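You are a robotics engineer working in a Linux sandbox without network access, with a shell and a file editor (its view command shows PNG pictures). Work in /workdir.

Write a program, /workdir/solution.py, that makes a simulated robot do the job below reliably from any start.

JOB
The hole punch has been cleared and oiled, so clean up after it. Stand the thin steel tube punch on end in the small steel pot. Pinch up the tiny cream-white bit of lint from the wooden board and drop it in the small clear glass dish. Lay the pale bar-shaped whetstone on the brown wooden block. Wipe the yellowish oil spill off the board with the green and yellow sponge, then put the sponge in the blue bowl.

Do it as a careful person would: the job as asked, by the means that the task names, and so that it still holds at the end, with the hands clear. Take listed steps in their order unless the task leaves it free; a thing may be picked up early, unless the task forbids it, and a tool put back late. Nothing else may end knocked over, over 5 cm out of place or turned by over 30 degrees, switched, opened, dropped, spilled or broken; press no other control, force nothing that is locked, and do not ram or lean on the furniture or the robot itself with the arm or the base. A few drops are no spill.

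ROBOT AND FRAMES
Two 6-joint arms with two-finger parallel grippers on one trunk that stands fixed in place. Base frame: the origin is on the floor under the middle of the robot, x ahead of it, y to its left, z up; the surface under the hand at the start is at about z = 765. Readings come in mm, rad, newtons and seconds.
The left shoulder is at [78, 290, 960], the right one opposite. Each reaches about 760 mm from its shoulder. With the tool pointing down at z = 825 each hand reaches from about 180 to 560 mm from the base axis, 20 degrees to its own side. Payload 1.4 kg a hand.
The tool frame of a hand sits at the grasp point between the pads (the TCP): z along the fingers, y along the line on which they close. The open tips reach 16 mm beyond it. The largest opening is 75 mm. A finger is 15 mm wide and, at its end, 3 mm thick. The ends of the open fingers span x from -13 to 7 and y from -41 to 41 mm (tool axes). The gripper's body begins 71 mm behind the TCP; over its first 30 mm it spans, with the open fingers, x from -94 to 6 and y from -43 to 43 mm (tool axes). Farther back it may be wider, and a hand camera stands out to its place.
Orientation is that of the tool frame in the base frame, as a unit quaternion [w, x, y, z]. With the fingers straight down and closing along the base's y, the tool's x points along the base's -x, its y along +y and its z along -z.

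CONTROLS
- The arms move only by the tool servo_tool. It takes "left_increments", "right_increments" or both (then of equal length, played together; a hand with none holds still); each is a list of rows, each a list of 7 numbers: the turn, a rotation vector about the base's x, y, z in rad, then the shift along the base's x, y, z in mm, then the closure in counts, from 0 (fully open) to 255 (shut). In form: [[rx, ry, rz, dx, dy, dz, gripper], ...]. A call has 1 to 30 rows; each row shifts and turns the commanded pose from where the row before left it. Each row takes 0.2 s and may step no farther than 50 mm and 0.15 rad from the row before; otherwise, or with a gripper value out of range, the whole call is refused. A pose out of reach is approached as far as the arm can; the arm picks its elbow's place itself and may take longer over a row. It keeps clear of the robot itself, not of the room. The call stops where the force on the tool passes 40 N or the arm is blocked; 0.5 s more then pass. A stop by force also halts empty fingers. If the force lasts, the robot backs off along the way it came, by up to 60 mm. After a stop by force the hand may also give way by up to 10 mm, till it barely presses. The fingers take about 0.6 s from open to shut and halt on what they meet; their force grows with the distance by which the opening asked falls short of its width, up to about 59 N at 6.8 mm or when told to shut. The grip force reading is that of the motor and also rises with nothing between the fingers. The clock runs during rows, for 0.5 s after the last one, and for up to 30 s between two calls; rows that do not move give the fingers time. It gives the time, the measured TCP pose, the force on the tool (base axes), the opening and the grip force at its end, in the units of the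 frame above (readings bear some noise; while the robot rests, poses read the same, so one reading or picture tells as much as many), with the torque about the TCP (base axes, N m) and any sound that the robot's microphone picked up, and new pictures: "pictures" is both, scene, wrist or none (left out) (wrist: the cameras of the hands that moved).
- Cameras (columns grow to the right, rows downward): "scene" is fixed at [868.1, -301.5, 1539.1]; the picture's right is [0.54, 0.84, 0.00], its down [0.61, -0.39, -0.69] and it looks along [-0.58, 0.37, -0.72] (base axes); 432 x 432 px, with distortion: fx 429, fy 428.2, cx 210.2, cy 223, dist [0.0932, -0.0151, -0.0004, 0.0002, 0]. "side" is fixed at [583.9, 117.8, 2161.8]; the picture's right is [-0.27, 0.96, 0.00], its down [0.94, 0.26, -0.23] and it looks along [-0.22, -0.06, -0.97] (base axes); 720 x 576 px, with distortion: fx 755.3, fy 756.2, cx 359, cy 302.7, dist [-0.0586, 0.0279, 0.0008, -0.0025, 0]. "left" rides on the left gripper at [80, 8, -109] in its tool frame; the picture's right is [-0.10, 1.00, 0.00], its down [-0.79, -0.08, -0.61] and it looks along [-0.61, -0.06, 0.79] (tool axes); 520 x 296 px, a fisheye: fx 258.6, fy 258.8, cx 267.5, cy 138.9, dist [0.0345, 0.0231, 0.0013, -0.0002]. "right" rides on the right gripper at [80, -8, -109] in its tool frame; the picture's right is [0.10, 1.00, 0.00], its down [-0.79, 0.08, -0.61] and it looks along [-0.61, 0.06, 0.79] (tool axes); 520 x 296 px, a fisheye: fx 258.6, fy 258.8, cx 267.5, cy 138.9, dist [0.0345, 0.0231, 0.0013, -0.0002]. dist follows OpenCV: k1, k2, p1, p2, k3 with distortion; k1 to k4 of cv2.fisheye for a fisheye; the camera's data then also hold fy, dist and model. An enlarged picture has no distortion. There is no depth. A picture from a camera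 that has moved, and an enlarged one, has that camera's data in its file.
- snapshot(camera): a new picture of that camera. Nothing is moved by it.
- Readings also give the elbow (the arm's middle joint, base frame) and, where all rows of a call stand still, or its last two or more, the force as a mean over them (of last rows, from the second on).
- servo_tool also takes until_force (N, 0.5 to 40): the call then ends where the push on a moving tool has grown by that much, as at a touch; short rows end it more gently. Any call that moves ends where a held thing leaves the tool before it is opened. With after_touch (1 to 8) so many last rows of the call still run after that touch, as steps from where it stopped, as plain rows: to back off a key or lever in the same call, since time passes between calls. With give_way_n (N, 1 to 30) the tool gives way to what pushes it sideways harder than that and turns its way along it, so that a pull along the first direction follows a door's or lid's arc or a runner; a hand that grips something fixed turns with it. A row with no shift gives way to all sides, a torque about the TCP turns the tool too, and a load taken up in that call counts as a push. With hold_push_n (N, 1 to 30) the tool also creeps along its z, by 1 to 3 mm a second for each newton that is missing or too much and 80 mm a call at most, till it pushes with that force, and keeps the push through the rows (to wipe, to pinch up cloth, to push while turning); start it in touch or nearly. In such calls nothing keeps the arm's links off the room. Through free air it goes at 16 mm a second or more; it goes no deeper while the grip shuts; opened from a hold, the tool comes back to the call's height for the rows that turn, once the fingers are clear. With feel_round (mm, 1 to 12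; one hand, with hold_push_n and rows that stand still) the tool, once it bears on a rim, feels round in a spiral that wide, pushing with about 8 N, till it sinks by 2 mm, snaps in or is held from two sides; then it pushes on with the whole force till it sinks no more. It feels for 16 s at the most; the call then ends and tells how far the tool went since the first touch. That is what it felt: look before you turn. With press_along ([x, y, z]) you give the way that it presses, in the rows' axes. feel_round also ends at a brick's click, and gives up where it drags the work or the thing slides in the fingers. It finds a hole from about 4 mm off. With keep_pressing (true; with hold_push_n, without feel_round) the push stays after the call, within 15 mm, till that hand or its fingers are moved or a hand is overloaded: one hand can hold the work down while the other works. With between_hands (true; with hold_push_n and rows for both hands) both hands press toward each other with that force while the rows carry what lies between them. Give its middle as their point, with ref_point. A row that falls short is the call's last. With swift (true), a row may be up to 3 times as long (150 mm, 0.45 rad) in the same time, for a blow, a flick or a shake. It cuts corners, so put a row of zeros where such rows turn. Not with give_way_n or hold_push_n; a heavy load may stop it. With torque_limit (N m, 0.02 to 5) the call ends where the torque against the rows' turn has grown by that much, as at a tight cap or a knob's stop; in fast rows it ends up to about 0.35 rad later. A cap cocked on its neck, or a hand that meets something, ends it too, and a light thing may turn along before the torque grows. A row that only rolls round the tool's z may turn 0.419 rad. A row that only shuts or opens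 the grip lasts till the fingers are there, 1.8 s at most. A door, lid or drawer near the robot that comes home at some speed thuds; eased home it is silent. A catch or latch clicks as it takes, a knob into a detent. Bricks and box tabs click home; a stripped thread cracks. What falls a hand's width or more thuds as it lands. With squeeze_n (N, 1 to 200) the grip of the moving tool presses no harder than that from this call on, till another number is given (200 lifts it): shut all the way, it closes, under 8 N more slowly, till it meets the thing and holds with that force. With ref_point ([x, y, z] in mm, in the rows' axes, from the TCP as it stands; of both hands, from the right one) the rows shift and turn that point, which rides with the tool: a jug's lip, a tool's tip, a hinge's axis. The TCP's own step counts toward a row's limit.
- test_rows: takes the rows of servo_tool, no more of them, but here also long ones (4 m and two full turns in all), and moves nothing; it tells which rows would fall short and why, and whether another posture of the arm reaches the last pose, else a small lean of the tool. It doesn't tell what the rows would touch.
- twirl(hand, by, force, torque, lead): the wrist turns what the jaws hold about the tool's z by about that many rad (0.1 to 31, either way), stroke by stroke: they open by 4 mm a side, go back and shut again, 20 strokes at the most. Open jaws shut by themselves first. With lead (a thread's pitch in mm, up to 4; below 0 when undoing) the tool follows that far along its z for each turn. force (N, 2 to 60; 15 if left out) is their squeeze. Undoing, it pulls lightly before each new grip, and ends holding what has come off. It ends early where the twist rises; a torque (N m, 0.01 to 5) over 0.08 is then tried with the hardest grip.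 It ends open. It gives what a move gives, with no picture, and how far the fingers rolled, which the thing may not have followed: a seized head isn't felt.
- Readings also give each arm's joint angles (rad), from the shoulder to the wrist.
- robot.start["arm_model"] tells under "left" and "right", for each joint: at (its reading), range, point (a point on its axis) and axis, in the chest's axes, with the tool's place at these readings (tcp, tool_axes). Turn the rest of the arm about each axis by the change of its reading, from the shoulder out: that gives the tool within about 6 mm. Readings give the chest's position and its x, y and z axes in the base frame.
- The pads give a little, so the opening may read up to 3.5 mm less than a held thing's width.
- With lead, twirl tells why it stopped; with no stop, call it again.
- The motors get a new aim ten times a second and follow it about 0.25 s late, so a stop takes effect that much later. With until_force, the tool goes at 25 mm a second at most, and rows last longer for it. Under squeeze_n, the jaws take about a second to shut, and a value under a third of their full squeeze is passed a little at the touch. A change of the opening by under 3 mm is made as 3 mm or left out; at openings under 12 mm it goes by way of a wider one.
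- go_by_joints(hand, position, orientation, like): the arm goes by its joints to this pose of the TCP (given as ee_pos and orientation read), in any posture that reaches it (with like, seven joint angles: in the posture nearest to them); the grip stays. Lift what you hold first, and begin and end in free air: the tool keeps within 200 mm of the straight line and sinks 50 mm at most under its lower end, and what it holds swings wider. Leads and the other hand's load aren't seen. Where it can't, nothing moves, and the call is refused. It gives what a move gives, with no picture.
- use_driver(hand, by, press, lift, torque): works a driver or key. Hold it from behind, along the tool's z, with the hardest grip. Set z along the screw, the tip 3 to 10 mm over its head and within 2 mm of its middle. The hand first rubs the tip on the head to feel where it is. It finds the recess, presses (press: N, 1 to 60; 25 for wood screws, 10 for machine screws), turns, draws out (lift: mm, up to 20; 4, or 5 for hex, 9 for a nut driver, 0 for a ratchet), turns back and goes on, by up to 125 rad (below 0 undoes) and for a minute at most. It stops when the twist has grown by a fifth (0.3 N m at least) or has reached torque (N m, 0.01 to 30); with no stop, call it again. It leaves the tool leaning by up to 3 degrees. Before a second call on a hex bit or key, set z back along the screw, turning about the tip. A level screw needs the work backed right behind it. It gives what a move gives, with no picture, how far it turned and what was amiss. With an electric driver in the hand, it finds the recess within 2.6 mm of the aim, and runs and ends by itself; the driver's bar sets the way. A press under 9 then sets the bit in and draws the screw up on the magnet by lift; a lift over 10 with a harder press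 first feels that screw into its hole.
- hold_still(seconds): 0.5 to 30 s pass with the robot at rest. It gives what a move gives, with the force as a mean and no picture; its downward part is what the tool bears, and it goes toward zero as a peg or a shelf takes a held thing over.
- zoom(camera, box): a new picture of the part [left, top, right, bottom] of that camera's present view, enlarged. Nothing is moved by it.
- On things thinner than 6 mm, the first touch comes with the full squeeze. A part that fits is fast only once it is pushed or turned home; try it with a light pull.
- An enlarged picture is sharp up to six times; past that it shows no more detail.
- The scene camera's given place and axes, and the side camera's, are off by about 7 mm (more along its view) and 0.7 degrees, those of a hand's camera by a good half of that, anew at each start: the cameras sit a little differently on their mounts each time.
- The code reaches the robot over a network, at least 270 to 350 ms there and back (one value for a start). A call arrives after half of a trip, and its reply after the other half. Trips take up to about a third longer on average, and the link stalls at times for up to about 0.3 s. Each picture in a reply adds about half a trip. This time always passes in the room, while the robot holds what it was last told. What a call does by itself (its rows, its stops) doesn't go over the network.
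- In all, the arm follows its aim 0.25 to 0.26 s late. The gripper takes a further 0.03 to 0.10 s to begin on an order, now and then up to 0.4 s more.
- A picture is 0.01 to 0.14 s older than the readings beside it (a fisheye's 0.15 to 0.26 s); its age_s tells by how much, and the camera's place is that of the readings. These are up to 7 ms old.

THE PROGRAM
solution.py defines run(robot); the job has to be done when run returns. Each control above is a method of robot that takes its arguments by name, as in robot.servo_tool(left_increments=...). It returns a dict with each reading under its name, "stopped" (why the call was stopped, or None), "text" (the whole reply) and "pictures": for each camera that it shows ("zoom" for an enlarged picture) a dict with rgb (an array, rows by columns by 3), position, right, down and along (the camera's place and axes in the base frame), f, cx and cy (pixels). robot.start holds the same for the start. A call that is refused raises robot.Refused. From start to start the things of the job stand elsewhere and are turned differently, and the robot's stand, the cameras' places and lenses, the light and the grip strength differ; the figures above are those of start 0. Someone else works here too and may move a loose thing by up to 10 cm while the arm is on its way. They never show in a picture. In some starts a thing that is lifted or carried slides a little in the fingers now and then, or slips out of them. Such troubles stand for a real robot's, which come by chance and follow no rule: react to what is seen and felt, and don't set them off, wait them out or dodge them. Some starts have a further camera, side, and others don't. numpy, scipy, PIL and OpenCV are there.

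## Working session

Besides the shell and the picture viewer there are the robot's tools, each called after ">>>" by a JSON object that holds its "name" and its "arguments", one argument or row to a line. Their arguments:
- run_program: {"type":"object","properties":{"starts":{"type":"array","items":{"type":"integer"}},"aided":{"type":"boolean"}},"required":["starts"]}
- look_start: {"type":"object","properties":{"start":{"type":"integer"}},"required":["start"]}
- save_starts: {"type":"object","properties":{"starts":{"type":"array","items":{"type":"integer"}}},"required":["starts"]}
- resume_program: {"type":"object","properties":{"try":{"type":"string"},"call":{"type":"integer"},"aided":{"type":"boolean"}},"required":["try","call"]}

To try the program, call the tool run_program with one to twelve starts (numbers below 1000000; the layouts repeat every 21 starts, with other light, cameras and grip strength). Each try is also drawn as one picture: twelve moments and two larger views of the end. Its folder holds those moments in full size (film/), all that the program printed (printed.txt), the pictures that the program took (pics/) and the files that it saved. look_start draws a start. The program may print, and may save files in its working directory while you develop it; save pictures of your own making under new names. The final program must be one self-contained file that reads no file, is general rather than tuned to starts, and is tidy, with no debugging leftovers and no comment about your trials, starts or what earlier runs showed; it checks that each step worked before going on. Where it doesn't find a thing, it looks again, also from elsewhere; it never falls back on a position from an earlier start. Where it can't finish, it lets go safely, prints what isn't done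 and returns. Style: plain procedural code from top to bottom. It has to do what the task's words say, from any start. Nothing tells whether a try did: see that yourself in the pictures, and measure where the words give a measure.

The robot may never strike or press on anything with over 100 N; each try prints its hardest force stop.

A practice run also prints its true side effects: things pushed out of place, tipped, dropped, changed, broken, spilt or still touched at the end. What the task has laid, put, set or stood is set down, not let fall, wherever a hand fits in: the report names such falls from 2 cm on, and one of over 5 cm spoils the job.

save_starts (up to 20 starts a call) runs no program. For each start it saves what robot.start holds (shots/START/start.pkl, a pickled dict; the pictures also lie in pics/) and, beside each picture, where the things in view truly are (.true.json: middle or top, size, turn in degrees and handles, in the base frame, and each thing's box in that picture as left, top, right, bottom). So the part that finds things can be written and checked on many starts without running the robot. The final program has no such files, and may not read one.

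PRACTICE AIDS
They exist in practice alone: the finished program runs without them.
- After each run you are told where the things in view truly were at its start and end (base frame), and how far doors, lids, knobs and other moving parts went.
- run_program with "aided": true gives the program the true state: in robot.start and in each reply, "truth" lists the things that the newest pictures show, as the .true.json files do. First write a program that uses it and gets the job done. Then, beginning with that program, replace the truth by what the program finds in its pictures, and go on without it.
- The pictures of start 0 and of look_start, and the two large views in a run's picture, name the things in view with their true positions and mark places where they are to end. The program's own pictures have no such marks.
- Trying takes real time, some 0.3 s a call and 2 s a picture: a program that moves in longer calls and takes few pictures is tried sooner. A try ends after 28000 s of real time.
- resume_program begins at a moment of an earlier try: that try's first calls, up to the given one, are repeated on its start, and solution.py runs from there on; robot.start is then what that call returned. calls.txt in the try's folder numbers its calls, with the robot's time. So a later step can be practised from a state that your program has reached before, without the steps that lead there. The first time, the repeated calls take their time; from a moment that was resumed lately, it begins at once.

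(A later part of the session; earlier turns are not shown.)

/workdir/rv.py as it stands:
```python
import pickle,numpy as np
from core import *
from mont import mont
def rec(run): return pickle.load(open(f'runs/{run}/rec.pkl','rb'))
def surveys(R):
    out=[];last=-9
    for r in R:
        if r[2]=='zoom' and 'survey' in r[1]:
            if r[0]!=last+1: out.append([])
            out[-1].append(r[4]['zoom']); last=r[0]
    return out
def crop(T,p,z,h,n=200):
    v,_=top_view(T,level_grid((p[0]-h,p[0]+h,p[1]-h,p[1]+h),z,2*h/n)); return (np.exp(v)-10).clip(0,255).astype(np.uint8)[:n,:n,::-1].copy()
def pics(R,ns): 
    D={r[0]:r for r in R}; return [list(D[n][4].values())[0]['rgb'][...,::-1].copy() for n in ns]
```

>>> {"name": "run_program", "arguments": {
  "starts": [833717,846578,859455,872333,885199,898076,910953,923813,936692,949573,962442,975323]
}}

```text
start 833717: the program ran to its end; ended at 319 s after 148 calls; force stops 0; side effects: none; picture: runs/071_start833717/film.png
truly, at the start (base frame, mm): fine hole punch middle [368.0, -190.0, 768.0], turned 64.0 degrees; tool pot middle [527.0, -173.0, 790.0], turned -16.0 degrees; glass dish middle [500.0, 63.0, 774.0], turned -90.0 degrees; whetstone middle [599.0, 180.0, 788.0], turned 0.0 degrees; burnishing block middle [638.0, 6.0, 776.0], turned -32.0 degrees; sponge middle [414.0, 359.0, 781.0]; water bowl middle [569.0, 344.0, 793.0], turned -21.0 degrees; cobbler's hammer middle [501.0, -348.0, 778.0], turned 46.0 degrees
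truly, at the end (base frame, mm): fine hole punch middle [544.0, -169.0, 808.0], turned 16.0 degrees; tool pot middle [527.0, -173.0, 790.0], turned -16.0 degrees; bit of lint middle [505.0, 62.0, 773.0], turned -86.0 degrees; glass dish middle [500.0, 63.0, 774.0], turned -90.0 degrees; whetstone middle [639.0, 9.0, 809.0], turned -47.0 degrees; burnishing block middle [638.0, 6.0, 776.0], turned -32.0 degrees; sponge middle [572.0, 344.0, 798.0]; water bowl middle [569.0, 344.0, 793.0], turned -21.0 degrees; stitched belt middle [415.0, -420.0, 775.0], its own corners [[394.0, 66.0, 766.0], [350.0, -916.0, 770.0], [466.0, -693.0, 779.0], [429.0, -266.0, 766.0]], 100% lying open; belt blank middle [451.0, -598.0, 716.0], its own corners [[719.0, -448.0, 785.0], [224.0, -558.0, 366.0], [632.0, -668.0, 777.0], [700.0, -658.0, 778.0]], 99% lying open; belt blank middle [474.0, -557.0, 721.0], its own corners [[900.0, -534.0, 773.0], [240.0, -517.0, 418.0], [245.0, -568.0, 715.0], [470.0, -581.0, 779.0]], 100% lying open; belt blank middle [488.0, -515.0, 734.0], its own corners [[911.0, -514.0, 771.0], [273.0, -516.0, 758.0], [276.0, -435.0, 464.0], [912.0, -532.0, 772.0]], 100% lying open; belt blank middle [498.0, -571.0, 730.0], its own corners [[915.0, -544.0, 772.0], [232.0, -534.0, 436.0], [230.0, -584.0, 670.0], [400.0, -608.0, 782.0]], 100% lying open; belt blank middle [494.0, -507.0, 728.0], its own corners [[847.0, -480.0, 768.0], [247.0, -485.0, 436.0], [266.0, -533.0, 751.0], [936.0, -504.0, 770.0]], 100% lying open; belt blank middle [487.0, -572.0, 720.0], its own corners [[920.0, -575.0, 769.0], [266.0, -452.0, 442.0], [345.0, -613.0, 772.0], [801.0, -607.0, 767.0]], 100% lying open; belt blank middle [485.0, -598.0, 721.0], its own corners [[911.0, -589.0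, 770.0], [244.0, -517.0, 441.0], [243.0, -534.0, 436.0], [825.0, -630.0, 766.0]], 100% lying open
truly, parts that move: spark wheel turns from 0 (shut) to 360 (open) degrees: -0 at the start, -0 to -0 on the way, -0 at the end; gas lever slides from 0 (shut) to 3 (open) mm: -0 at the start, -0 to -0 on the way, -0 at the end
All done.

start 846578: the program ran to its end; ended at 306 s after 142 calls; force stops 0; side effects: none; picture: runs/071_start846578/film.png
truly, at the start (base frame, mm): fine hole punch middle [268.0, -290.0, 768.0], turned 64.0 degrees; tool pot middle [431.0, -184.0, 790.0], turned -89.0 degrees; glass dish middle [400.0, -37.0, 774.0], turned -90.0 degrees; whetstone middle [499.0, 80.0, 788.0], turned 0.0 degrees; burnishing block middle [570.0, -139.0, 776.0], turned -77.0 degrees; sponge middle [314.0, 246.0, 781.0]; water bowl middle [490.0, 227.0, 793.0], turned 142.0 degrees; steel rule middle [484.0, 398.0, 762.0], turned 14.0 degrees; lighter middle [620.0, 250.0, 770.0], turned -90.0 degrees; leather scrap middle [640.0, 160.0, 766.0], turned -90.0 degrees; looped strap middle [509.0, -333.0, 773.0], its own corners [[160.0, -255.0, 763.0], [385.0, -631.0, 791.0], [666.0, -377.0, 765.0], [667.0, -213.0, 766.0]], 96% lying open; scrap of card middle [583.0, 384.0, 760.0], its own corners [[519.0, 391.0, 760.0], [524.0, 358.0, 760.0], [648.0, 377.0, 760.0], [642.0, 410.0, 760.0]], 100% lying open; oily skewer middle [620.0, -100.0, 766.0], turned -90.0 degrees; cobbler's hammer middle [401.0, -448.0, 778.0], turned 47.0 degrees
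truly, at the end (base frame, mm): fine hole punch middle [445.0, -191.0, 807.0], turned -36.0 degrees; tool pot middle [431.0, -184.0, 790.0], turned -88.0 degrees; bit of lint middle [404.0, -38.0, 773.0], turned -83.0 degrees; glass dish middle [400.0, -37.0, 774.0], turned -90.0 degrees; whetstone middle [572.0, -138.0, 809.0], turned -50.0 degrees; burnishing block middle [570.0, -139.0, 776.0], turned -77.0 degrees; sponge middle [491.0, 226.0, 801.0]; water bowl middle [490.0, 227.0, 793.0], turned 142.0 degrees; stitched belt middle [315.0, -520.0, 775.0], its own corners [[294.0, -34.0, 766.0], [250.0, -1016.0, 770.0], [366.0, -793.0, 779.0], [330.0, -366.0, 766.0]], 100% lying open; belt blank middle [388.0, -615.0, 734.0], its own corners [[811.0, -613.0, 771.0], [173.0, -616.0, 758.0], [176.0, -535.0, 464.0], [812.0, -631.0, 772.0]], 100% lying open; belt blank middle [394.0, -607.0, 728.0], its own corners [[748.0, -580.0, 768.0], [147.0, -585.0, 436.0], [166.0, -633.0, 751.0], [837.0, -604.0, 770.0]], 100% lying open; cobbler's hammer middle [401.0, -448.0, 778.0], turned 47.0 degrees; belt blank middle [406.0, -609.0, 737.0], its own corners [[819.0, -587.0, 766.0], [195.0, -559.0, 505.0], [195.0, -577.0, 502.0], [579.0, -624.0, 767.0]], 100% lying open; belt blank middle [409.0, -572.0, 726.0], its own corners [[527.0, -538.0, 781.0], [361.0, -604.0, 797.0], [189.0, -529.0, 424.0], [861.0, -578.0, 764.0]], 100% lying open; belt blank middle [400.0, -634.0, 731.0], its own corners [[826.0, -622.0, 770.0], [176.0, -528.0, 482.0], [169.0, -627.0, 671.0], [708.0, -656.0, 767.0]], 100% lying open; belt blank middle [400.0, -612.0, 722.0], its own corners [[842.0, -607.0, 768.0], [184.0, -499.0, 433.0], [185.0, -516.0, 427.0], [842.0, -624.0, 762.0]], 100% lying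 open
truly, parts that move: gas lever slides from 0 (shut) to 3 (open) mm: -0 at the start, -0 to -0 on the way, -0 at the end; spark wheel turns from 0 (shut) to 360 (open) degrees: -0 at the start, -0 to -0 on the way, -0 at the end
All done.

start 859455: the program ran to its end; ended at 309 s after 149 calls; force stops 0; side effects: none; picture: runs/071_start859455/film.png
truly, at the start (base frame, mm): fine hole punch middle [368.0, -290.0, 768.0], turned 64.0 degrees; tool pot middle [611.0, -233.0, 793.0], turned -69.0 degrees; glass dish middle [500.0, -37.0, 774.0], turned -90.0 degrees; whetstone middle [599.0, 80.0, 788.0], turned 0.0 degrees; burnishing block middle [613.0, -115.0, 776.0], turned -144.0 degrees; sponge middle [352.0, 279.0, 781.0]; water bowl middle [598.0, 275.0, 793.0], turned -159.0 degrees; cobbler's hammer middle [501.0, -448.0, 778.0], turned 46.0 degrees; looped strap middle [604.0, -332.0, 774.0], its own corners [[254.0, -258.0, 761.0], [485.0, -631.0, 791.0], [766.0, -377.0, 765.0], [755.0, -215.0, 766.0]], 96% lying open; steel rule middle [584.0, 398.0, 762.0], turned 14.0 degrees
truly, at the end (base frame, mm): fine hole punch middle [627.0, -247.0, 808.0], turned -71.0 degrees; tool pot middle [612.0, -232.0, 793.0], turned -69.0 degrees; glass dish middle [500.0, -37.0, 774.0], turned -90.0 degrees; whetstone middle [622.0, -112.0, 809.0], turned 26.0 degrees; burnishing block middle [613.0, -115.0, 776.0], turned -144.0 degrees; sponge middle [600.0, 275.0, 799.0]; water bowl middle [598.0, 275.0, 793.0], turned -159.0 degrees; stitched belt middle [415.0, -520.0, 775.0], its own corners [[394.0, -34.0, 766.0], [350.0, -1016.0, 770.0], [466.0, -793.0, 779.0], [429.0, -366.0, 766.0]], 100% lying open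; brown paper middle [420.0, 751.0, 769.0], its own corners [[348.0, 810.0, 774.0], [388.0, 676.0, 780.0], [478.0, 687.0, 785.0], [463.0, 835.0, 774.0]], 100% lying open; belt blank middle [488.0, -615.0, 734.0], its own corners [[911.0, -614.0, 771.0], [273.0, -616.0, 758.0], [276.0, -535.0, 464.0], [912.0, -632.0, 772.0]], 100% lying open; belt blank middle [494.0, -607.0, 728.0], its own corners [[847.0, -580.0, 768.0], [247.0, -585.0, 436.0], [266.0, -633.0, 751.0], [936.0, -604.0, 770.0]], 100% lying open; belt blank middle [474.0, -657.0, 721.0], its own corners [[900.0, -634.0, 773.0], [240.0, -617.0, 418.0], [245.0, -668.0, 715.0], [470.0, -681.0, 779.0]], 100% lying open; belt blank middle [509.0, -572.0, 726.0], its own corners [[627.0, -539.0, 781.0], [461.0, -604.0, 797.0], [289.0, -529.0, 424.0], [961.0, -578.0, 764.0]], 100% lying open; belt blank middle [506.0, -609.0, 737.0], its own corners [[919.0, -587.0, 766.0], [295.0, -559.0, 505.0], [295.0, -577.0, 502.0], [679.0, -624.0, 767.0]], 100% lying open; cobbler's hammer middle [501.0, -448.0, 778.0], turned 46.0 degrees; belt blank middle [499.0, -634.0, 731.0], its own corners [[925.0, -622.0, 770.0], [276.0, -528.0, 482.0], [269.0, -627.0, 671.0], [808.0, -656.0, 767.0]], 100% lying open
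truly, parts that move: spark wheel turns from 0 (shut) to 360 (open) degrees: -0 at the start, -0 to -0 on the way, -0 at the end; gas lever slides from 0 (shut) to 3 (open) mm: -0 at the start, -0 to -0 on the way, -0 at the end
Setback with the lint: the lint left the fingers
All done.

start 872333: the program ran to its end; ended at 997 s after 459 calls; force stops 0; side effects: sponge was laid on the spill, not wiped over it; picture: runs/071_start872333/film.png
truly, at the start (base frame, mm): fine hole punch middle [318.0, -290.0, 768.0], turned 64.0 degrees; tool pot middle [513.0, -260.0, 790.0], turned -23.0 degrees; glass dish middle [450.0, -37.0, 774.0], turned -90.0 degrees; whetstone middle [549.0, 80.0, 788.0], turned 0.0 degrees; burnishing block middle [514.0, -146.0, 776.0], turned 26.0 degrees; sponge middle [305.0, 262.0, 781.0]; water bowl middle [482.0, 255.0, 793.0], turned 140.0 degrees; stitched belt middle [365.0, -520.0, 775.0], its own corners [[344.0, -34.0, 766.0], [300.0, -1016.0, 770.0], [416.0, -793.0, 779.0], [379.0, -366.0, 766.0]], 100% lying open; cobbler's hammer middle [451.0, -448.0, 778.0], turned 46.0 degrees; belt blank middle [438.0, -615.0, 734.0], its own corners [[861.0, -614.0, 771.0], [223.0, -616.0, 758.0], [226.0, -535.0, 464.0], [862.0, -632.0, 772.0]], 100% lying open; belt blank middle [444.0, -607.0, 728.0], its own corners [[797.0, -580.0, 768.0], [197.0, -585.0, 436.0], [216.0, -633.0, 751.0], [886.0, -604.0, 770.0]], 100% lying open; belt blank middle [459.0, -572.0, 726.0], its own corners [[577.0, -539.0, 781.0], [411.0, -604.0, 797.0], [239.0, -529.0, 424.0], [911.0, -578.0, 764.0]], 100% lying open; belt blank middle [456.0, -609.0, 737.0], its own corners [[869.0, -587.0, 766.0], [245.0, -559.0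, 505.0], [245.0, -577.0, 502.0], [629.0, -624.0, 767.0]], 100% lying open; belt blank middle [449.0, -634.0, 731.0], its own corners [[875.0, -622.0, 770.0], [226.0, -528.0, 482.0], [219.0, -627.0, 671.0], [758.0, -656.0, 767.0]], 100% lying open; belt blank middle [450.0, -612.0, 722.0], its own corners [[891.0, -607.0, 768.0], [234.0, -499.0, 433.0], [234.0, -516.0, 427.0], [892.0, -624.0, 762.0]], 100% lying open; belt blank middle [464.0, -625.0, 736.0], its own corners [[900.0, -619.0, 766.0], [231.0, -523.0, 506.0], [231.0, -539.0, 499.0], [657.0, -648.0, 766.0]], 100% lying open
truly, at the end (base frame, mm): fine hole punch middle [529.0, -258.0, 807.0], turned 3.0 degrees; tool pot middle [513.0, -260.0, 790.0], turned -23.0 degrees; glass dish middle [450.0, -37.0, 774.0], turned -90.0 degrees; whetstone middle [510.0, -141.0, 809.0], turned 14.0 degrees; burnishing block middle [514.0, -146.0, 776.0], turned 26.0 degrees; sponge middle [293.0, 274.0, 781.0]; water bowl middle [482.0, 255.0, 793.0], turned 140.0 degrees; stitched belt middle [365.0, -520.0, 775.0], its own corners [[344.0, -34.0, 766.0], [300.0, -1016.0, 770.0], [416.0, -793.0, 779.0], [379.0, -366.0, 766.0]], 100% lying open; brown paper middle [370.0, 751.0, 769.0], its own corners [[298.0, 810.0, 774.0], [338.0, 676.0, 780.0], [428.0, 687.0, 785.0], [413.0, 835.0, 774.0]], 100% lying open; belt blank middle [438.0, -615.0, 734.0], its own corners [[861.0, -614.0, 771.0], [223.0, -616.0, 758.0], [226.0, -535.0, 464.0], [862.0, -632.0, 772.0]], 100% lying open; belt blank middle [444.0, -607.0, 728.0], its own corners [[797.0, -580.0, 768.0], [197.0, -585.0, 436.0], [216.0, -633.0, 751.0], [886.0, -604.0, 770.0]], 100% lying open; cobbler's hammer middle [451.0, -448.0, 778.0], turned 46.0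 degrees; belt blank middle [424.0, -657.0, 721.0], its own corners [[850.0, -634.0, 773.0], [190.0, -617.0, 418.0], [195.0, -668.0, 715.0], [420.0, -681.0, 779.0]], 100% lying open; belt blank middle [459.0, -572.0, 726.0], its own corners [[577.0, -539.0, 781.0], [411.0, -604.0, 797.0], [239.0, -529.0, 424.0], [911.0, -578.0, 764.0]], 100% lying open; belt blank middle [456.0, -609.0, 737.0], its own corners [[869.0, -587.0, 766.0], [245.0, -559.0, 505.0], [245.0, -577.0, 502.0], [629.0, -624.0, 767.0]], 100% lying open; belt blank middle [449.0, -634.0, 731.0], its own corners [[875.0, -622.0, 770.0], [226.0, -528.0, 482.0], [219.0, -627.0, 671.0], [758.0, -656.0, 767.0]], 100% lying open
truly, parts that move: spark wheel turns from 0 (shut) to 360 (open) degrees: -0 at the start, -0 to -0 on the way, -0 at the end; gas lever slides from 0 (shut) to 3 (open) mm: -0 at the start, -0 to -0 on the way, -0 at the end
Setback with the stone: the stone left the fingers
Setback with the sponge: the sponge left the fingers
Setback with the sponge: the sponge is nowhere to be seen
Setback with the sponge: the sponge is nowhere to be seen
Setback with the sponge: the sponge is nowhere to be seen
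Setback with the sponge: the sponge is nowhere to be seen
Setback with the sponge: the sponge is nowhere to be seen
Setback with the sponge: the sponge is nowhere to be seen
Setback with the sponge: the sponge is nowhere to be seen
Not done: the sponge is not at the bowl; the oil is not wiped up

start 885199: the program ran to its end; ended at 330 s after 187 calls; force stops 0; side effects: none; picture: runs/071_start885199/film.png
truly, at the start (base frame, mm): fine hole punch middle [368.0, -240.0, 768.0], turned 64.0 degrees; tool pot middle [620.0, -232.0, 790.0], turned -127.0 degrees; glass dish middle [500.0, 13.0, 774.0], turned -90.0 degrees; whetstone middle [599.0, 130.0, 788.0], turned 0.0 degrees; burnishing block middle [558.0, -83.0, 776.0], turned -1.0 degrees; sponge middle [393.0, 244.0, 781.0]; water bowl middle [584.0, 285.0, 793.0], turned -47.0 degrees; cobbler's hammer middle [501.0, -398.0, 778.0], turned 46.0 degrees
truly, at the end (base frame, mm): fine hole punch middle [637.0, -232.0, 807.0], turned 6.0 degrees; tool pot middle [620.0, -232.0, 790.0], turned -127.0 degrees; bit of lint middle [504.0, 13.0, 773.0], turned -78.0 degrees; glass dish middle [500.0, 14.0, 774.0], turned -88.0 degrees; whetstone middle [563.0, -83.0, 809.0], turned -14.0 degrees; burnishing block middle [558.0, -83.0, 776.0], turned -1.0 degrees; sponge middle [585.0, 284.0, 799.0]; water bowl middle [584.0, 285.0, 793.0], turned -47.0 degrees; stitched belt middle [415.0, -470.0, 775.0], its own corners [[394.0, 16.0, 766.0], [350.0, -966.0, 770.0], [466.0, -743.0, 779.0], [429.0, -316.0, 766.0]], 100% lying open; belt blank middle [488.0, -565.0, 734.0], its own corners [[911.0, -564.0, 771.0], [273.0, -566.0, 758.0], [276.0, -485.0, 464.0], [912.0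, -582.0, 772.0]], 100% lying open; belt blank middle [474.0, -607.0, 721.0], its own corners [[900.0, -584.0, 773.0], [240.0, -567.0, 418.0], [245.0, -618.0, 715.0], [470.0, -631.0, 779.0]], 100% lying open; belt blank middle [451.0, -648.0, 716.0], its own corners [[719.0, -498.0, 785.0], [224.0, -608.0, 366.0], [632.0, -718.0, 777.0], [700.0, -708.0, 778.0]], 99% lying open; belt blank middle [494.0, -557.0, 728.0], its own corners [[847.0, -530.0, 768.0], [247.0, -535.0, 436.0], [266.0, -583.0, 751.0], [936.0, -554.0, 770.0]], 100% lying open; belt blank middle [498.0, -621.0, 730.0], its own corners [[915.0, -594.0, 772.0], [232.0, -584.0, 436.0], [230.0, -634.0, 670.0], [400.0, -658.0, 782.0]], 100% lying open; belt blank middle [495.0, -591.0, 724.0], its own corners [[948.0, -605.0, 771.0], [260.0, -516.0, 409.0], [253.0, -532.0, 406.0], [587.0, -618.0, 779.0]], 100% lying open; belt blank middle [499.0, -584.0, 731.0], its own corners [[925.0, -572.0, 770.0], [276.0, -478.0, 482.0], [269.0, -577.0, 671.0], [808.0, -606.0, 767.0]], 100% lying open
truly, parts that move: gas lever slides from 0 (shut) to 3 (open) mm: -0 at the start, -0 to -0 on the way, -0 at the end; spark wheel turns from 0 (shut) to 360 (open) degrees: -0 at the start, -0 to -0 on the way, -0 at the end
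All done.

start 898076: the program ran to its end; ended at 308 s after 153 calls; force stops 0; side effects: none; picture: runs/071_start898076/film.png
truly, at the start (base frame, mm): fine hole punch middle [368.0, -190.0, 768.0], turned 64.0 degrees; tool pot middle [650.0, -168.0, 790.0], turned 136.0 degrees; glass dish middle [500.0, 63.0, 774.0], turned -90.0 degrees; whetstone middle [599.0, 180.0, 788.0], turned 0.0 degrees; burnishing block middle [624.0, -33.0, 776.0], turned 163.0 degrees; sponge middle [369.0, 309.0, 781.0]; water bowl middle [580.0, 342.0, 793.0], turned -72.0 degrees; cobbler's hammer middle [501.0, -348.0, 778.0], turned 47.0 degrees
truly, at the end (base frame, mm): fine hole punch middle [667.0, -163.0, 808.0], turned 21.0 degrees; tool pot middle [650.0, -168.0, 790.0], turned 136.0 degrees; glass dish middle [500.0, 63.0, 774.0], turned -89.0 degrees; whetstone middle [623.0, -33.0, 809.0], turned -23.0 degrees; burnishing block middle [624.0, -33.0, 776.0], turned 163.0 degrees; sponge middle [581.0, 342.0, 800.0]; water bowl middle [580.0, 342.0, 793.0], turned -72.0 degrees; stitched belt middle [415.0, -420.0, 775.0], its own corners [[394.0, 66.0, 766.0], [350.0, -916.0, 770.0], [466.0, -693.0, 779.0], [430.0, -266.0, 766.0]], 100% lying open; belt blank middle [451.0, -598.0, 716.0], its own corners [[719.0, -448.0, 785.0], [224.0, -558.0, 366.0], [632.0, -668.0, 777.0], [700.0, -657.0, 778.0]], 99% lying open; belt blank middle [474.0, -557.0, 721.0], its own corners [[900.0, -534.0, 773.0], [240.0, -517.0, 418.0], [245.0, -568.0, 715.0], [470.0, -581.0, 779.0]], 100% lying open; belt blank middle [488.0, -515.0, 734.0], its own corners [[911.0, -513.0, 771.0], [273.0, -516.0, 758.0], [276.0, -435.0, 464.0], [912.0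, -531.0, 772.0]], 100% lying open; belt blank middle [494.0, -507.0, 728.0], its own corners [[848.0, -480.0, 768.0], [247.0, -485.0, 436.0], [266.0, -533.0, 751.0], [937.0, -504.0, 770.0]], 100% lying open; belt blank middle [498.0, -571.0, 730.0], its own corners [[915.0, -544.0, 772.0], [232.0, -534.0, 436.0], [230.0, -584.0, 670.0], [400.0, -608.0, 782.0]], 100% lying open; belt blank middle [487.0, -572.0, 720.0], its own corners [[920.0, -574.0, 769.0], [266.0, -452.0, 442.0], [345.0, -613.0, 772.0], [801.0, -607.0, 767.0]], 100% lying open; belt blank middle [485.0, -598.0, 721.0], its own corners [[911.0, -589.0, 770.0], [244.0, -517.0, 441.0], [243.0, -534.0, 436.0], [826.0, -630.0, 766.0]], 100% lying open; belt blank middle [495.0, -541.0, 724.0], its own corners [[949.0, -555.0, 771.0], [260.0, -466.0, 409.0], [253.0, -482.0, 406.0], [587.0, -568.0, 779.0]], 100% lying open
truly, parts that move: spark wheel turns from 0 (shut) to 360 (open) degrees: -0 at the start, -0 to -0 on the way, -0 at the end; gas lever slides from 0 (shut) to 3 (open) mm: -0 at the start, -0 to -0 on the way, -0 at the end
All done.

start 910953: the program ran to its end; ended at 367 s after 192 calls; force stops 0; side effects: none; picture: runs/071_start910953/film.png
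truly, at the start (base frame, mm): fine hole punch middle [368.0, -190.0, 768.0], turned 64.0 degrees; tool pot middle [514.0, -166.0, 790.0], turned -131.0 degrees; glass dish middle [500.0, 63.0, 774.0], turned -90.0 degrees; whetstone middle [599.0, 180.0, 788.0], turned 0.0 degrees; burnishing block middle [645.0, -24.0, 776.0], turned -111.0 degrees; sponge middle [423.0, 372.0, 781.0]; water bowl middle [608.0, 382.0, 793.0], turned 180.0 degrees; cobbler's hammer middle [501.0, -348.0, 778.0], turned 46.0 degrees; looped strap middle [609.0, -233.0, 773.0], its own corners [[260.0, -155.0, 763.0], [485.0, -531.0, 791.0], [766.0, -278.0, 765.0], [767.0, -113.0, 766.0]], 96% lying open; steel rule middle [584.0, 498.0, 762.0], turned 14.0 degrees
truly, at the end (base frame, mm): fine hole punch middle [532.0, -161.0, 808.0], turned 18.0 degrees; tool pot middle [515.0, -166.0, 790.0], turned -131.0 degrees; glass dish middle [500.0, 63.0, 774.0], turned -90.0 degrees; whetstone middle [644.0, -21.0, 809.0], turned -29.0 degrees; burnishing block middle [645.0, -24.0, 776.0], turned -111.0 degrees; sponge middle [610.0, 382.0, 797.0]; water bowl middle [608.0, 382.0, 793.0], turned 180.0 degrees; stitched belt middle [415.0, -420.0, 775.0], its own corners [[394.0, 66.0, 766.0], [350.0, -916.0, 770.0], [466.0, -693.0, 779.0], [429.0, -266.0, 766.0]], 100% lying open; belt blank middle [451.0, -598.0, 716.0], its own corners [[719.0, -448.0, 785.0], [224.0, -558.0, 366.0], [632.0, -668.0, 777.0], [700.0, -658.0, 778.0]], 99% lying open; belt blank middle [474.0, -557.0, 721.0], its own corners [[900.0, -534.0, 773.0], [240.0, -517.0, 418.0], [245.0, -568.0, 715.0], [470.0, -581.0, 779.0]], 100% lying open; belt blank middle [488.0, -515.0, 734.0], its own corners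 [[911.0, -514.0, 771.0], [273.0, -516.0, 758.0], [276.0, -435.0, 464.0], [912.0, -532.0, 772.0]], 100% lying open; belt blank middle [498.0, -571.0, 730.0], its own corners [[915.0, -544.0, 772.0], [232.0, -534.0, 436.0], [230.0, -584.0, 670.0], [400.0, -608.0, 782.0]], 100% lying open; belt blank middle [494.0, -507.0, 728.0], its own corners [[847.0, -480.0, 768.0], [247.0, -485.0, 436.0], [266.0, -533.0, 751.0], [936.0, -504.0, 770.0]], 100% lying open; belt blank middle [487.0, -572.0, 720.0], its own corners [[920.0, -575.0, 769.0], [266.0, -452.0, 442.0], [345.0, -613.0, 772.0], [801.0, -607.0, 767.0]], 100% lying open; belt blank middle [485.0, -598.0, 721.0], its own corners [[911.0, -589.0, 770.0], [244.0, -517.0, 441.0], [243.0, -534.0, 436.0], [825.0, -630.0, 766.0]], 100% lying open; belt blank middle [495.0, -541.0, 724.0], its own corners [[948.0, -555.0, 771.0], [260.0, -466.0, 409.0], [253.0, -482.0, 406.0], [587.0, -568.0, 779.0]], 100% lying open
truly, parts that move: spark wheel turns from 0 (shut) to 360 (open) degrees: -0 at the start, -0 to -0 on the way, -0 at the end; gas lever slides from 0 (shut) to 3 (open) mm: -0 at the start, -0 to -0 on the way, -0 at the end
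Setback with the punch: the punch is not between the fingers
All done.

start 923813: the program ran to its end; ended at 323 s after 155 calls; force stops 0; side effects: none; picture: runs/071_start923813/film.png
truly, at the start (base frame, mm): fine hole punch middle [368.0, -290.0, 768.0], turned 64.0 degrees; tool pot middle [592.0, -272.0, 790.0], turned 12.0 degrees; glass dish middle [500.0, -37.0, 774.0], turned -90.0 degrees; whetstone middle [599.0, 80.0, 788.0], turned 0.0 degrees; burnishing block middle [628.0, -141.0, 776.0], turned -16.0 degrees; sponge middle [360.0, 273.0, 781.0]; water bowl middle [544.0, 213.0, 793.0], turned -83.0 degrees
truly, at the end (base frame, mm): fine hole punch middle [609.0, -272.0, 808.0], turned -2.0 degrees; tool pot middle [592.0, -272.0, 790.0], turned 12.0 degrees; bit of lint middle [491.0, -35.0, 773.0], turned -128.0 degrees; glass dish middle [500.0, -36.0, 774.0], turned -88.0 degrees; whetstone middle [625.0, -135.0, 809.0], turned -11.0 degrees; burnishing block middle [628.0, -141.0, 776.0], turned -16.0 degrees; sponge middle [545.0, 213.0, 802.0]; water bowl middle [544.0, 213.0, 793.0], turned -83.0 degrees; stitched belt middle [415.0, -520.0, 775.0], its own corners [[394.0, -34.0, 766.0], [350.0, -1016.0, 770.0], [466.0, -793.0, 779.0], [429.0, -366.0, 766.0]], 100% lying open; brown paper middle [420.0, 751.0, 769.0], its own corners [[348.0, 810.0, 774.0], [388.0, 676.0, 780.0], [478.0, 687.0, 785.0], [463.0, 835.0, 774.0]], 100% lying open; belt blank middle [488.0, -615.0, 734.0], its own corners [[911.0, -614.0, 771.0], [273.0, -616.0, 758.0], [276.0, -535.0, 464.0], [912.0, -632.0, 772.0]], 100% lying open; belt blank middle [494.0, -607.0, 728.0], its own corners [[847.0, -580.0, 768.0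], [247.0, -585.0, 436.0], [266.0, -633.0, 751.0], [936.0, -604.0, 770.0]], 100% lying open; belt blank middle [474.0, -657.0, 721.0], its own corners [[900.0, -634.0, 773.0], [240.0, -617.0, 418.0], [245.0, -668.0, 715.0], [470.0, -681.0, 779.0]], 100% lying open; belt blank middle [451.0, -698.0, 716.0], its own corners [[718.0, -548.0, 785.0], [224.0, -658.0, 366.0], [632.0, -768.0, 777.0], [700.0, -758.0, 778.0]], 99% lying open; belt blank middle [509.0, -572.0, 726.0], its own corners [[627.0, -539.0, 781.0], [461.0, -604.0, 797.0], [289.0, -529.0, 424.0], [961.0, -578.0, 764.0]], 100% lying open; belt blank middle [506.0, -609.0, 737.0], its own corners [[919.0, -587.0, 766.0], [295.0, -559.0, 505.0], [295.0, -577.0, 502.0], [679.0, -624.0, 767.0]], 100% lying open
truly, parts that move: spark wheel turns from 0 (shut) to 360 (open) degrees: -0 at the start, -0 to -0 on the way, -0 at the end; gas lever slides from 0 (shut) to 3 (open) mm: -0 at the start, -0 to -0 on the way, -0 at the end
All done.

start 936692: the program ran to its end; ended at 312 s after 152 calls; force stops 0; side effects: none; picture: runs/071_start936692/film.png
truly, at the start (base frame, mm): fine hole punch middle [318.0, -240.0, 768.0], turned 64.0 degrees; tool pot middle [516.0, -218.0, 790.0], turned -7.0 degrees; glass dish middle [450.0, 13.0, 774.0], turned -90.0 degrees; whetstone middle [549.0, 130.0, 788.0], turned 0.0 degrees; burnishing block middle [544.0, -94.0, 776.0], turned 12.0 degrees; sponge middle [354.0, 284.0, 781.0]; water bowl middle [503.0, 274.0, 793.0], turned -177.0 degrees; cobbler's hammer middle [451.0, -398.0, 778.0], turned 46.0 degrees; looped strap middle [559.0, -283.0, 773.0], its own corners [[210.0, -205.0, 763.0], [435.0, -581.0,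 791.0], [716.0, -328.0, 765.0], [717.0, -163.0, 766.0]], 96% lying open; steel rule middle [534.0, 448.0, 762.0], turned 14.0 degrees
truly, at the end (base frame, mm): fine hole punch middle [534.0, -216.0, 808.0], turned 10.0 degrees; tool pot middle [516.0, -218.0, 790.0], turned -7.0 degrees; bit of lint middle [451.0, 14.0, 773.0], turned -78.0 degrees; glass dish middle [450.0, 13.0, 774.0], turned -90.0 degrees; whetstone middle [545.0, -94.0, 809.0], turned -22.0 degrees; burnishing block middle [544.0, -94.0, 776.0], turned 12.0 degrees; sponge middle [504.0, 273.0, 799.0]; water bowl middle [503.0, 274.0, 793.0], turned -177.0 degrees; stitched belt middle [365.0, -470.0, 775.0], its own corners [[344.0, 16.0, 766.0], [300.0, -966.0, 770.0], [416.0, -743.0, 779.0], [379.0, -316.0, 766.0]], 100% lying open; belt blank middle [438.0, -565.0, 734.0], its own corners [[861.0, -564.0, 771.0], [223.0, -566.0, 758.0], [226.0, -485.0, 464.0], [862.0, -582.0, 772.0]], 100% lying open; belt blank middle [444.0, -557.0, 728.0], its own corners [[797.0, -530.0, 768.0], [197.0, -535.0, 436.0], [216.0, -583.0, 751.0], [886.0, -554.0, 770.0]], 100% lying open; belt blank middle [424.0, -607.0, 721.0], its own corners [[850.0, -584.0, 773.0], [190.0, -567.0, 418.0], [195.0, -618.0, 715.0], [420.0, -631.0, 779.0]], 100% lying open; belt blank middle [401.0, -648.0, 716.0], its own corners [[669.0, -498.0, 785.0], [174.0, -608.0, 366.0], [582.0, -718.0, 777.0], [650.0, -708.0, 778.0]], 99% lying open; belt blank middle [449.0, -584.0, 731.0], its own corners [[875.0, -572.0, 770.0], [226.0, -478.0, 482.0], [219.0, -577.0, 671.0], [758.0, -606.0, 767.0]], 100% lying open; belt blank middle [456.0, -559.0, 737.0], its own corners [[869.0, -537.0, 766.0], [245.0, -509.0, 505.0],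 [245.0, -527.0, 502.0], [629.0, -574.0, 767.0]], 100% lying open; belt blank middle [448.0, -621.0, 730.0], its own corners [[865.0, -594.0, 772.0], [182.0, -584.0, 436.0], [180.0, -634.0, 670.0], [350.0, -658.0, 782.0]], 100% lying open
truly, parts that move: spark wheel turns from 0 (shut) to 360 (open) degrees: -0 at the start, -0 to -0 on the way, -0 at the end; gas lever slides from 0 (shut) to 3 (open) mm: -0 at the start, -0 to -0 on the way, -0 at the end
All done.

start 949573: the program ran to its end; ended at 313 s after 152 calls; force stops 0; side effects: none; picture: runs/071_start949573/film.png
truly, at the start (base frame, mm): fine hole punch middle [318.0, -190.0, 768.0], turned 64.0 degrees; tool pot middle [514.0, -164.0, 790.0], turned 108.0 degrees; bit of lint middle [310.0, 100.0, 767.0], turned -90.0 degrees; glass dish middle [450.0, 63.0, 774.0], turned -90.0 degrees; whetstone middle [549.0, 180.0, 788.0], turned 0.0 degrees; burnishing block middle [505.0, -43.0, 776.0], turned -99.0 degrees; sponge middle [411.0, 395.0, 781.0]; water bowl middle [554.0, 297.0, 793.0], turned 174.0 degrees; cobbler's hammer middle [451.0, -348.0, 778.0], turned 46.0 degrees; looped strap middle [559.0, -233.0, 773.0], its own corners [[210.0, -155.0, 763.0], [435.0, -531.0, 791.0], [716.0, -278.0, 765.0], [717.0, -113.0, 766.0]], 96% lying open; stitched belt middle [365.0, -420.0, 775.0], its own corners [[344.0, 66.0, 766.0], [300.0, -916.0, 770.0], [416.0, -693.0, 779.0], [379.0, -266.0, 766.0]], 100% lying open
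truly, at the end (base frame, mm): fine hole punch middle [530.0, -160.0, 807.0], turned 21.0 degrees; tool pot middle [514.0, -164.0, 790.0], turned 108.0 degrees; bit of lint middle [454.0, 63.0, 773.0], turned -76.0 degrees; glass dish middle [450.0, 63.0, 774.0], turned -90.0 degrees; whetstone middle [510.0, -45.0, 809.0], turned -21.0 degrees; burnishing block middle [505.0, -43.0, 776.0], turned -99.0 degrees; sponge middle [555.0, 297.0, 800.0]; water bowl middle [554.0, 297.0, 793.0], turned 174.0 degrees; stitched belt middle [365.0, -420.0, 775.0], its own corners [[344.0, 66.0, 766.0], [300.0, -916.0, 770.0], [416.0, -693.0, 779.0], [379.0, -266.0, 766.0]], 100% lying open; belt blank middle [401.0, -598.0, 716.0], its own corners [[669.0, -448.0, 785.0], [174.0, -558.0, 366.0], [582.0, -668.0, 777.0], [650.0, -658.0, 778.0]], 99% lying open; belt blank middle [424.0, -557.0, 721.0], its own corners [[850.0, -534.0, 773.0], [190.0, -517.0, 418.0], [195.0, -568.0, 715.0], [420.0, -581.0, 779.0]], 100% lying open; belt blank middle [438.0, -515.0, 734.0], its own corners [[861.0, -514.0, 771.0], [223.0, -516.0, 758.0], [226.0, -435.0, 464.0], [862.0, -532.0, 772.0]], 100% lying open; belt blank middle [444.0, -507.0, 728.0], its own corners [[797.0, -480.0, 768.0], [197.0, -485.0, 436.0], [216.0, -533.0, 751.0], [886.0, -504.0, 770.0]], 100% lying open; belt blank middle [448.0, -571.0, 730.0], its own corners [[865.0, -544.0, 772.0], [182.0, -534.0, 436.0], [180.0, -584.0, 670.0], [350.0, -608.0, 782.0]], 100% lying open; belt blank middle [437.0, -572.0, 720.0], its own corners [[870.0, -575.0, 769.0], [216.0, -452.0, 442.0], [295.0, -613.0, 772.0], [751.0, -607.0, 767.0]], 100% lying open; belt blank middle [450.0, -534.0, 731.0], its own corners [[876.0, -522.0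, 770.0], [226.0, -428.0, 482.0], [219.0, -527.0, 671.0], [758.0, -556.0, 767.0]], 100% lying open
All done.

start 962442: the program ran to its end; ended at 318 s after 173 calls; force stops 0; side effects: none; picture: runs/071_start962442/film.png
truly, at the start (base frame, mm): fine hole punch middle [368.0, -290.0, 768.0], turned 64.0 degrees; tool pot middle [605.0, -279.0, 790.0], turned 108.0 degrees; glass dish middle [500.0, -37.0, 774.0], turned -90.0 degrees; whetstone middle [599.0, 80.0, 788.0], turned 0.0 degrees; burnishing block middle [583.0, -142.0, 776.0], turned -92.0 degrees; sponge middle [356.0, 220.0, 781.0]; water bowl middle [561.0, 251.0, 793.0], turned -24.0 degrees; stitched belt middle [415.0, -520.0, 775.0], its own corners [[394.0, -34.0, 766.0], [350.0, -1016.0, 770.0], [466.0, -793.0, 779.0], [429.0, -366.0, 766.0]], 100% lying open; cobbler's hammer middle [501.0, -448.0, 778.0], turned 46.0 degrees; belt blank middle [488.0, -615.0, 734.0], its own corners [[911.0, -614.0, 771.0], [273.0, -616.0, 758.0], [276.0, -535.0, 464.0], [912.0, -632.0, 772.0]], 100% lying open; belt blank middle [494.0, -607.0, 728.0], its own corners [[847.0, -580.0, 768.0], [247.0, -585.0, 436.0], [266.0, -633.0, 751.0], [936.0, -604.0, 770.0]], 100% lying open; belt blank middle [509.0, -572.0, 726.0], its own corners [[627.0, -539.0, 781.0], [461.0, -604.0, 797.0], [289.0, -529.0, 424.0], [961.0, -578.0, 764.0]], 100% lying open; belt blank middle [506.0, -609.0, 737.0], its own corners [[919.0, -587.0, 766.0], [295.0, -559.0, 505.0], [295.0, -577.0, 502.0], [679.0, -624.0, 767.0]], 100% lying open; belt blank middle [499.0, -634.0, 731.0], its own corners [[925.0, -622.0, 770.0], [276.0, -528.0, 482.0], [269.0, -627.0, 671.0], [808.0, -656.0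, 767.0]], 100% lying open; belt blank middle [500.0, -612.0, 722.0], its own corners [[941.0, -607.0, 768.0], [284.0, -499.0, 433.0], [284.0, -516.0, 427.0], [942.0, -624.0, 762.0]], 100% lying open; belt blank middle [474.0, -657.0, 721.0], its own corners [[900.0, -634.0, 773.0], [240.0, -617.0, 418.0], [245.0, -668.0, 715.0], [470.0, -681.0, 779.0]], 100% lying open
truly, at the end (base frame, mm): fine hole punch middle [621.0, -277.0, 807.0], turned 2.0 degrees; tool pot middle [605.0, -279.0, 790.0], turned 108.0 degrees; bit of lint middle [504.0, -40.0, 773.0], turned -85.0 degrees; glass dish middle [500.0, -37.0, 774.0], turned -90.0 degrees; whetstone middle [585.0, -148.0, 809.0], turned 16.0 degrees; burnishing block middle [583.0, -142.0, 776.0], turned -92.0 degrees; sponge middle [562.0, 251.0, 800.0]; water bowl middle [561.0, 251.0, 793.0], turned -24.0 degrees; stitched belt middle [415.0, -520.0, 775.0], its own corners [[394.0, -34.0, 766.0], [350.0, -1016.0, 770.0], [466.0, -793.0, 779.0], [429.0, -366.0, 766.0]], 100% lying open; belt blank middle [488.0, -615.0, 734.0], its own corners [[911.0, -614.0, 771.0], [273.0, -616.0, 758.0], [276.0, -535.0, 464.0], [912.0, -632.0, 772.0]], 100% lying open; belt blank middle [494.0, -607.0, 728.0], its own corners [[847.0, -580.0, 768.0], [247.0, -585.0, 436.0], [266.0, -633.0, 751.0], [936.0, -604.0, 770.0]], 100% lying open; belt blank middle [474.0, -657.0, 721.0], its own corners [[900.0, -634.0, 773.0], [240.0, -617.0, 418.0], [245.0, -668.0, 715.0], [470.0, -681.0, 779.0]], 100% lying open; brown paper middle [420.0, 751.0, 769.0], its own corners [[348.0, 810.0, 774.0], [388.0, 676.0, 780.0], [478.0, 687.0, 785.0], [463.0, 835.0, 774.0]], 100% lying open; belt blank middle [506.0, -609.0, 737.0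], its own corners [[919.0, -587.0, 766.0], [295.0, -559.0, 505.0], [295.0, -577.0, 502.0], [679.0, -624.0, 767.0]], 100% lying open; belt blank middle [509.0, -572.0, 726.0], its own corners [[627.0, -539.0, 781.0], [461.0, -604.0, 797.0], [289.0, -529.0, 424.0], [961.0, -578.0, 764.0]], 100% lying open; belt blank middle [451.0, -698.0, 716.0], its own corners [[718.0, -548.0, 785.0], [224.0, -658.0, 366.0], [632.0, -768.0, 777.0], [700.0, -758.0, 778.0]], 99% lying open
truly, parts that move: spark wheel turns from 0 (shut) to 360 (open) degrees: -0 at the start, -0 to -0 on the way, -0 at the end; gas lever slides from 0 (shut) to 3 (open) mm: -0 at the start, -0 to -0 on the way, -0 at the end
All done.

start 975323: the program ran to its end; ended at 346 s after 172 calls; force stops 0; side effects: none; picture: runs/071_start975323/film.png
truly, at the start (base frame, mm): fine hole punch middle [318.0, -190.0, 768.0], turned 64.0 degrees; tool pot middle [561.0, -149.0, 794.0], turned -24.0 degrees; glass dish middle [450.0, 63.0, 774.0], turned -90.0 degrees; whetstone middle [549.0, 180.0, 788.0], turned 0.0 degrees; burnishing block middle [597.0, -6.0, 776.0], turned 9.0 degrees; sponge middle [380.0, 343.0, 781.0]; water bowl middle [547.0, 305.0, 793.0], turned 4.0 degrees; cobbler's hammer middle [451.0, -348.0, 778.0], turned 46.0 degrees; looped strap middle [558.0, -238.0, 774.0], its own corners [[207.0, -161.0, 762.0], [435.0, -531.0, 791.0], [717.0, -281.0, 765.0], [713.0, -127.0, 765.0]], 92% lying open
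truly, at the end (base frame, mm): fine hole punch middle [570.0, -168.0, 808.0], turned -105.0 degrees; tool pot middle [565.0, -148.0, 793.0], turned -23.0 degrees; bit of lint middle [452.0, 62.0, 773.0], turned -76.0 degrees; glass dish middle [450.0, 63.0, 774.0], turned -90.0 degrees; whetstone middle [596.0, -9.0, 809.0], turned -7.0 degrees; burnishing block middle [597.0, -6.0, 776.0], turned 9.0 degrees; sponge middle [549.0, 305.0, 800.0]; water bowl middle [547.0, 305.0, 793.0], turned 4.0 degrees; stitched belt middle [365.0, -420.0, 775.0], its own corners [[344.0, 66.0, 766.0], [300.0, -916.0, 770.0], [416.0, -693.0, 779.0], [379.0, -266.0, 766.0]], 100% lying open; belt blank middle [401.0, -598.0, 716.0], its own corners [[669.0, -448.0, 785.0], [174.0, -558.0, 366.0], [582.0, -668.0, 777.0], [650.0, -658.0, 778.0]], 99% lying open; belt blank middle [424.0, -557.0, 721.0], its own corners [[850.0, -534.0, 773.0], [190.0, -517.0, 418.0], [195.0, -568.0, 715.0], [420.0, -581.0, 779.0]], 100% lying open; belt blank middle [438.0, -515.0, 734.0], its own corners [[861.0, -514.0, 771.0], [223.0, -516.0, 758.0], [226.0, -435.0, 464.0], [862.0, -532.0, 772.0]], 100% lying open; belt blank middle [444.0, -507.0, 728.0], its own corners [[797.0, -480.0, 768.0], [197.0, -485.0, 436.0], [216.0, -533.0, 751.0], [886.0, -504.0, 770.0]], 100% lying open; belt blank middle [448.0, -571.0, 730.0], its own corners [[865.0, -544.0, 772.0], [182.0, -534.0, 436.0], [180.0, -584.0, 670.0], [350.0, -608.0, 782.0]], 100% lying open; belt blank middle [437.0, -572.0, 720.0], its own corners [[870.0, -575.0, 769.0], [216.0, -452.0, 442.0], [295.0, -613.0, 772.0], [751.0, -607.0, 767.0]], 100% lying open; belt blank middle [450.0, -534.0, 731.0], its own corners [[876.0, -522.0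, 770.0], [226.0, -428.0, 482.0], [219.0, -527.0, 671.0], [758.0, -556.0, 767.0]], 100% lying open
truly, parts that move: gas lever slides from 0 (shut) to 3 (open) mm: -0 at the start, -0 to -0 on the way, -0 at the end; spark wheel turns from 0 (shut) to 360 (open) degrees: -0 at the start, -0 to -0 on the way, -0 at the end
Setback with the punch: the punch left the fingers
All done.
```

```bash
cd /workdir && cmp solution.py core_v11.py && ls runs | grep '^071' && cat fin2.py && export OMP_NUM_THREADS=1 OPENBLAS_NUM_THREADS=1 && python fin2.py $(ls runs | grep '^071')
```

```text
071_start833717
071_start846578
071_start859455
071_start872333
071_start885199
071_start898076
071_start910953
071_start923813
071_start936692
071_start949573
071_start962442
071_start975323
# surveys of a run without the shim, from its pics folder
import glob,json,os
from rv import *
def load(p):
    d=json.load(open(p)); c={k:(np.array(v) if isinstance(v,list) else v) for k,v in d.items()}
    c['rgb']=cv2.imread(p[:-5]+'.png')[...,::-1].copy(); return c
def surveys2(run):
    Z=sorted(glob.glob(f'runs/{run}/pics/*_zoom.json'),key=lambda p:int(os.path.basename(p).split('_')[0]))
    K=[tuple(json.load(open(p))[k] for k in('f','cx','cy')) for p in Z]
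    starts=[i for i,k in enumerate(K) if k==K[0]]; n=1
    while all(i+n<len(K) and K[i+n]==K[n] for i in starts): n+=1
    return [(os.path.basename(Z[i])[:3],Z[i:i+n]) for i in starts]
if __name__=='__main__':
    import sys
    rows=[]
    for run in sys.argv[1:]:
        S=surveys2(run); A=[load(p) for p in S[0][1]]; B=[load(p) for p in S[-1][1]]
        job=SimpleNamespace(edges=board_edges(A),things={})
        for n in ('bowl','sponge','block','pot','stone','dish','oil'):
            t=find(job,n,without_others(job,A,list(job.things)),None,700,0,0.2)
            if t: job.things[n]=t
        T=job.things
        ims=[crop(B,T['pot'].top,815,50,130),crop(B,T['dish'].top,775,45,130),crop(B,T['block'].top,800,125,130),crop(A,T['oil'].top,765,85,130),crop(B,T['oil'].top,765,85,130),crop(B,T['bowl'].top,810,90,130)]
        cv2.putText(ims[0],run[9:],(3,125),0,0.5,(0,255,255),1); rows.append(np.hstack(ims))
    rows+=[rows[0]*0]*(len(rows)%2); h=len(rows)//2
    cv2.imwrite('v/a.png',np.hstack([np.vstack(rows[:h]),np.vstack(rows[h:])]))
```

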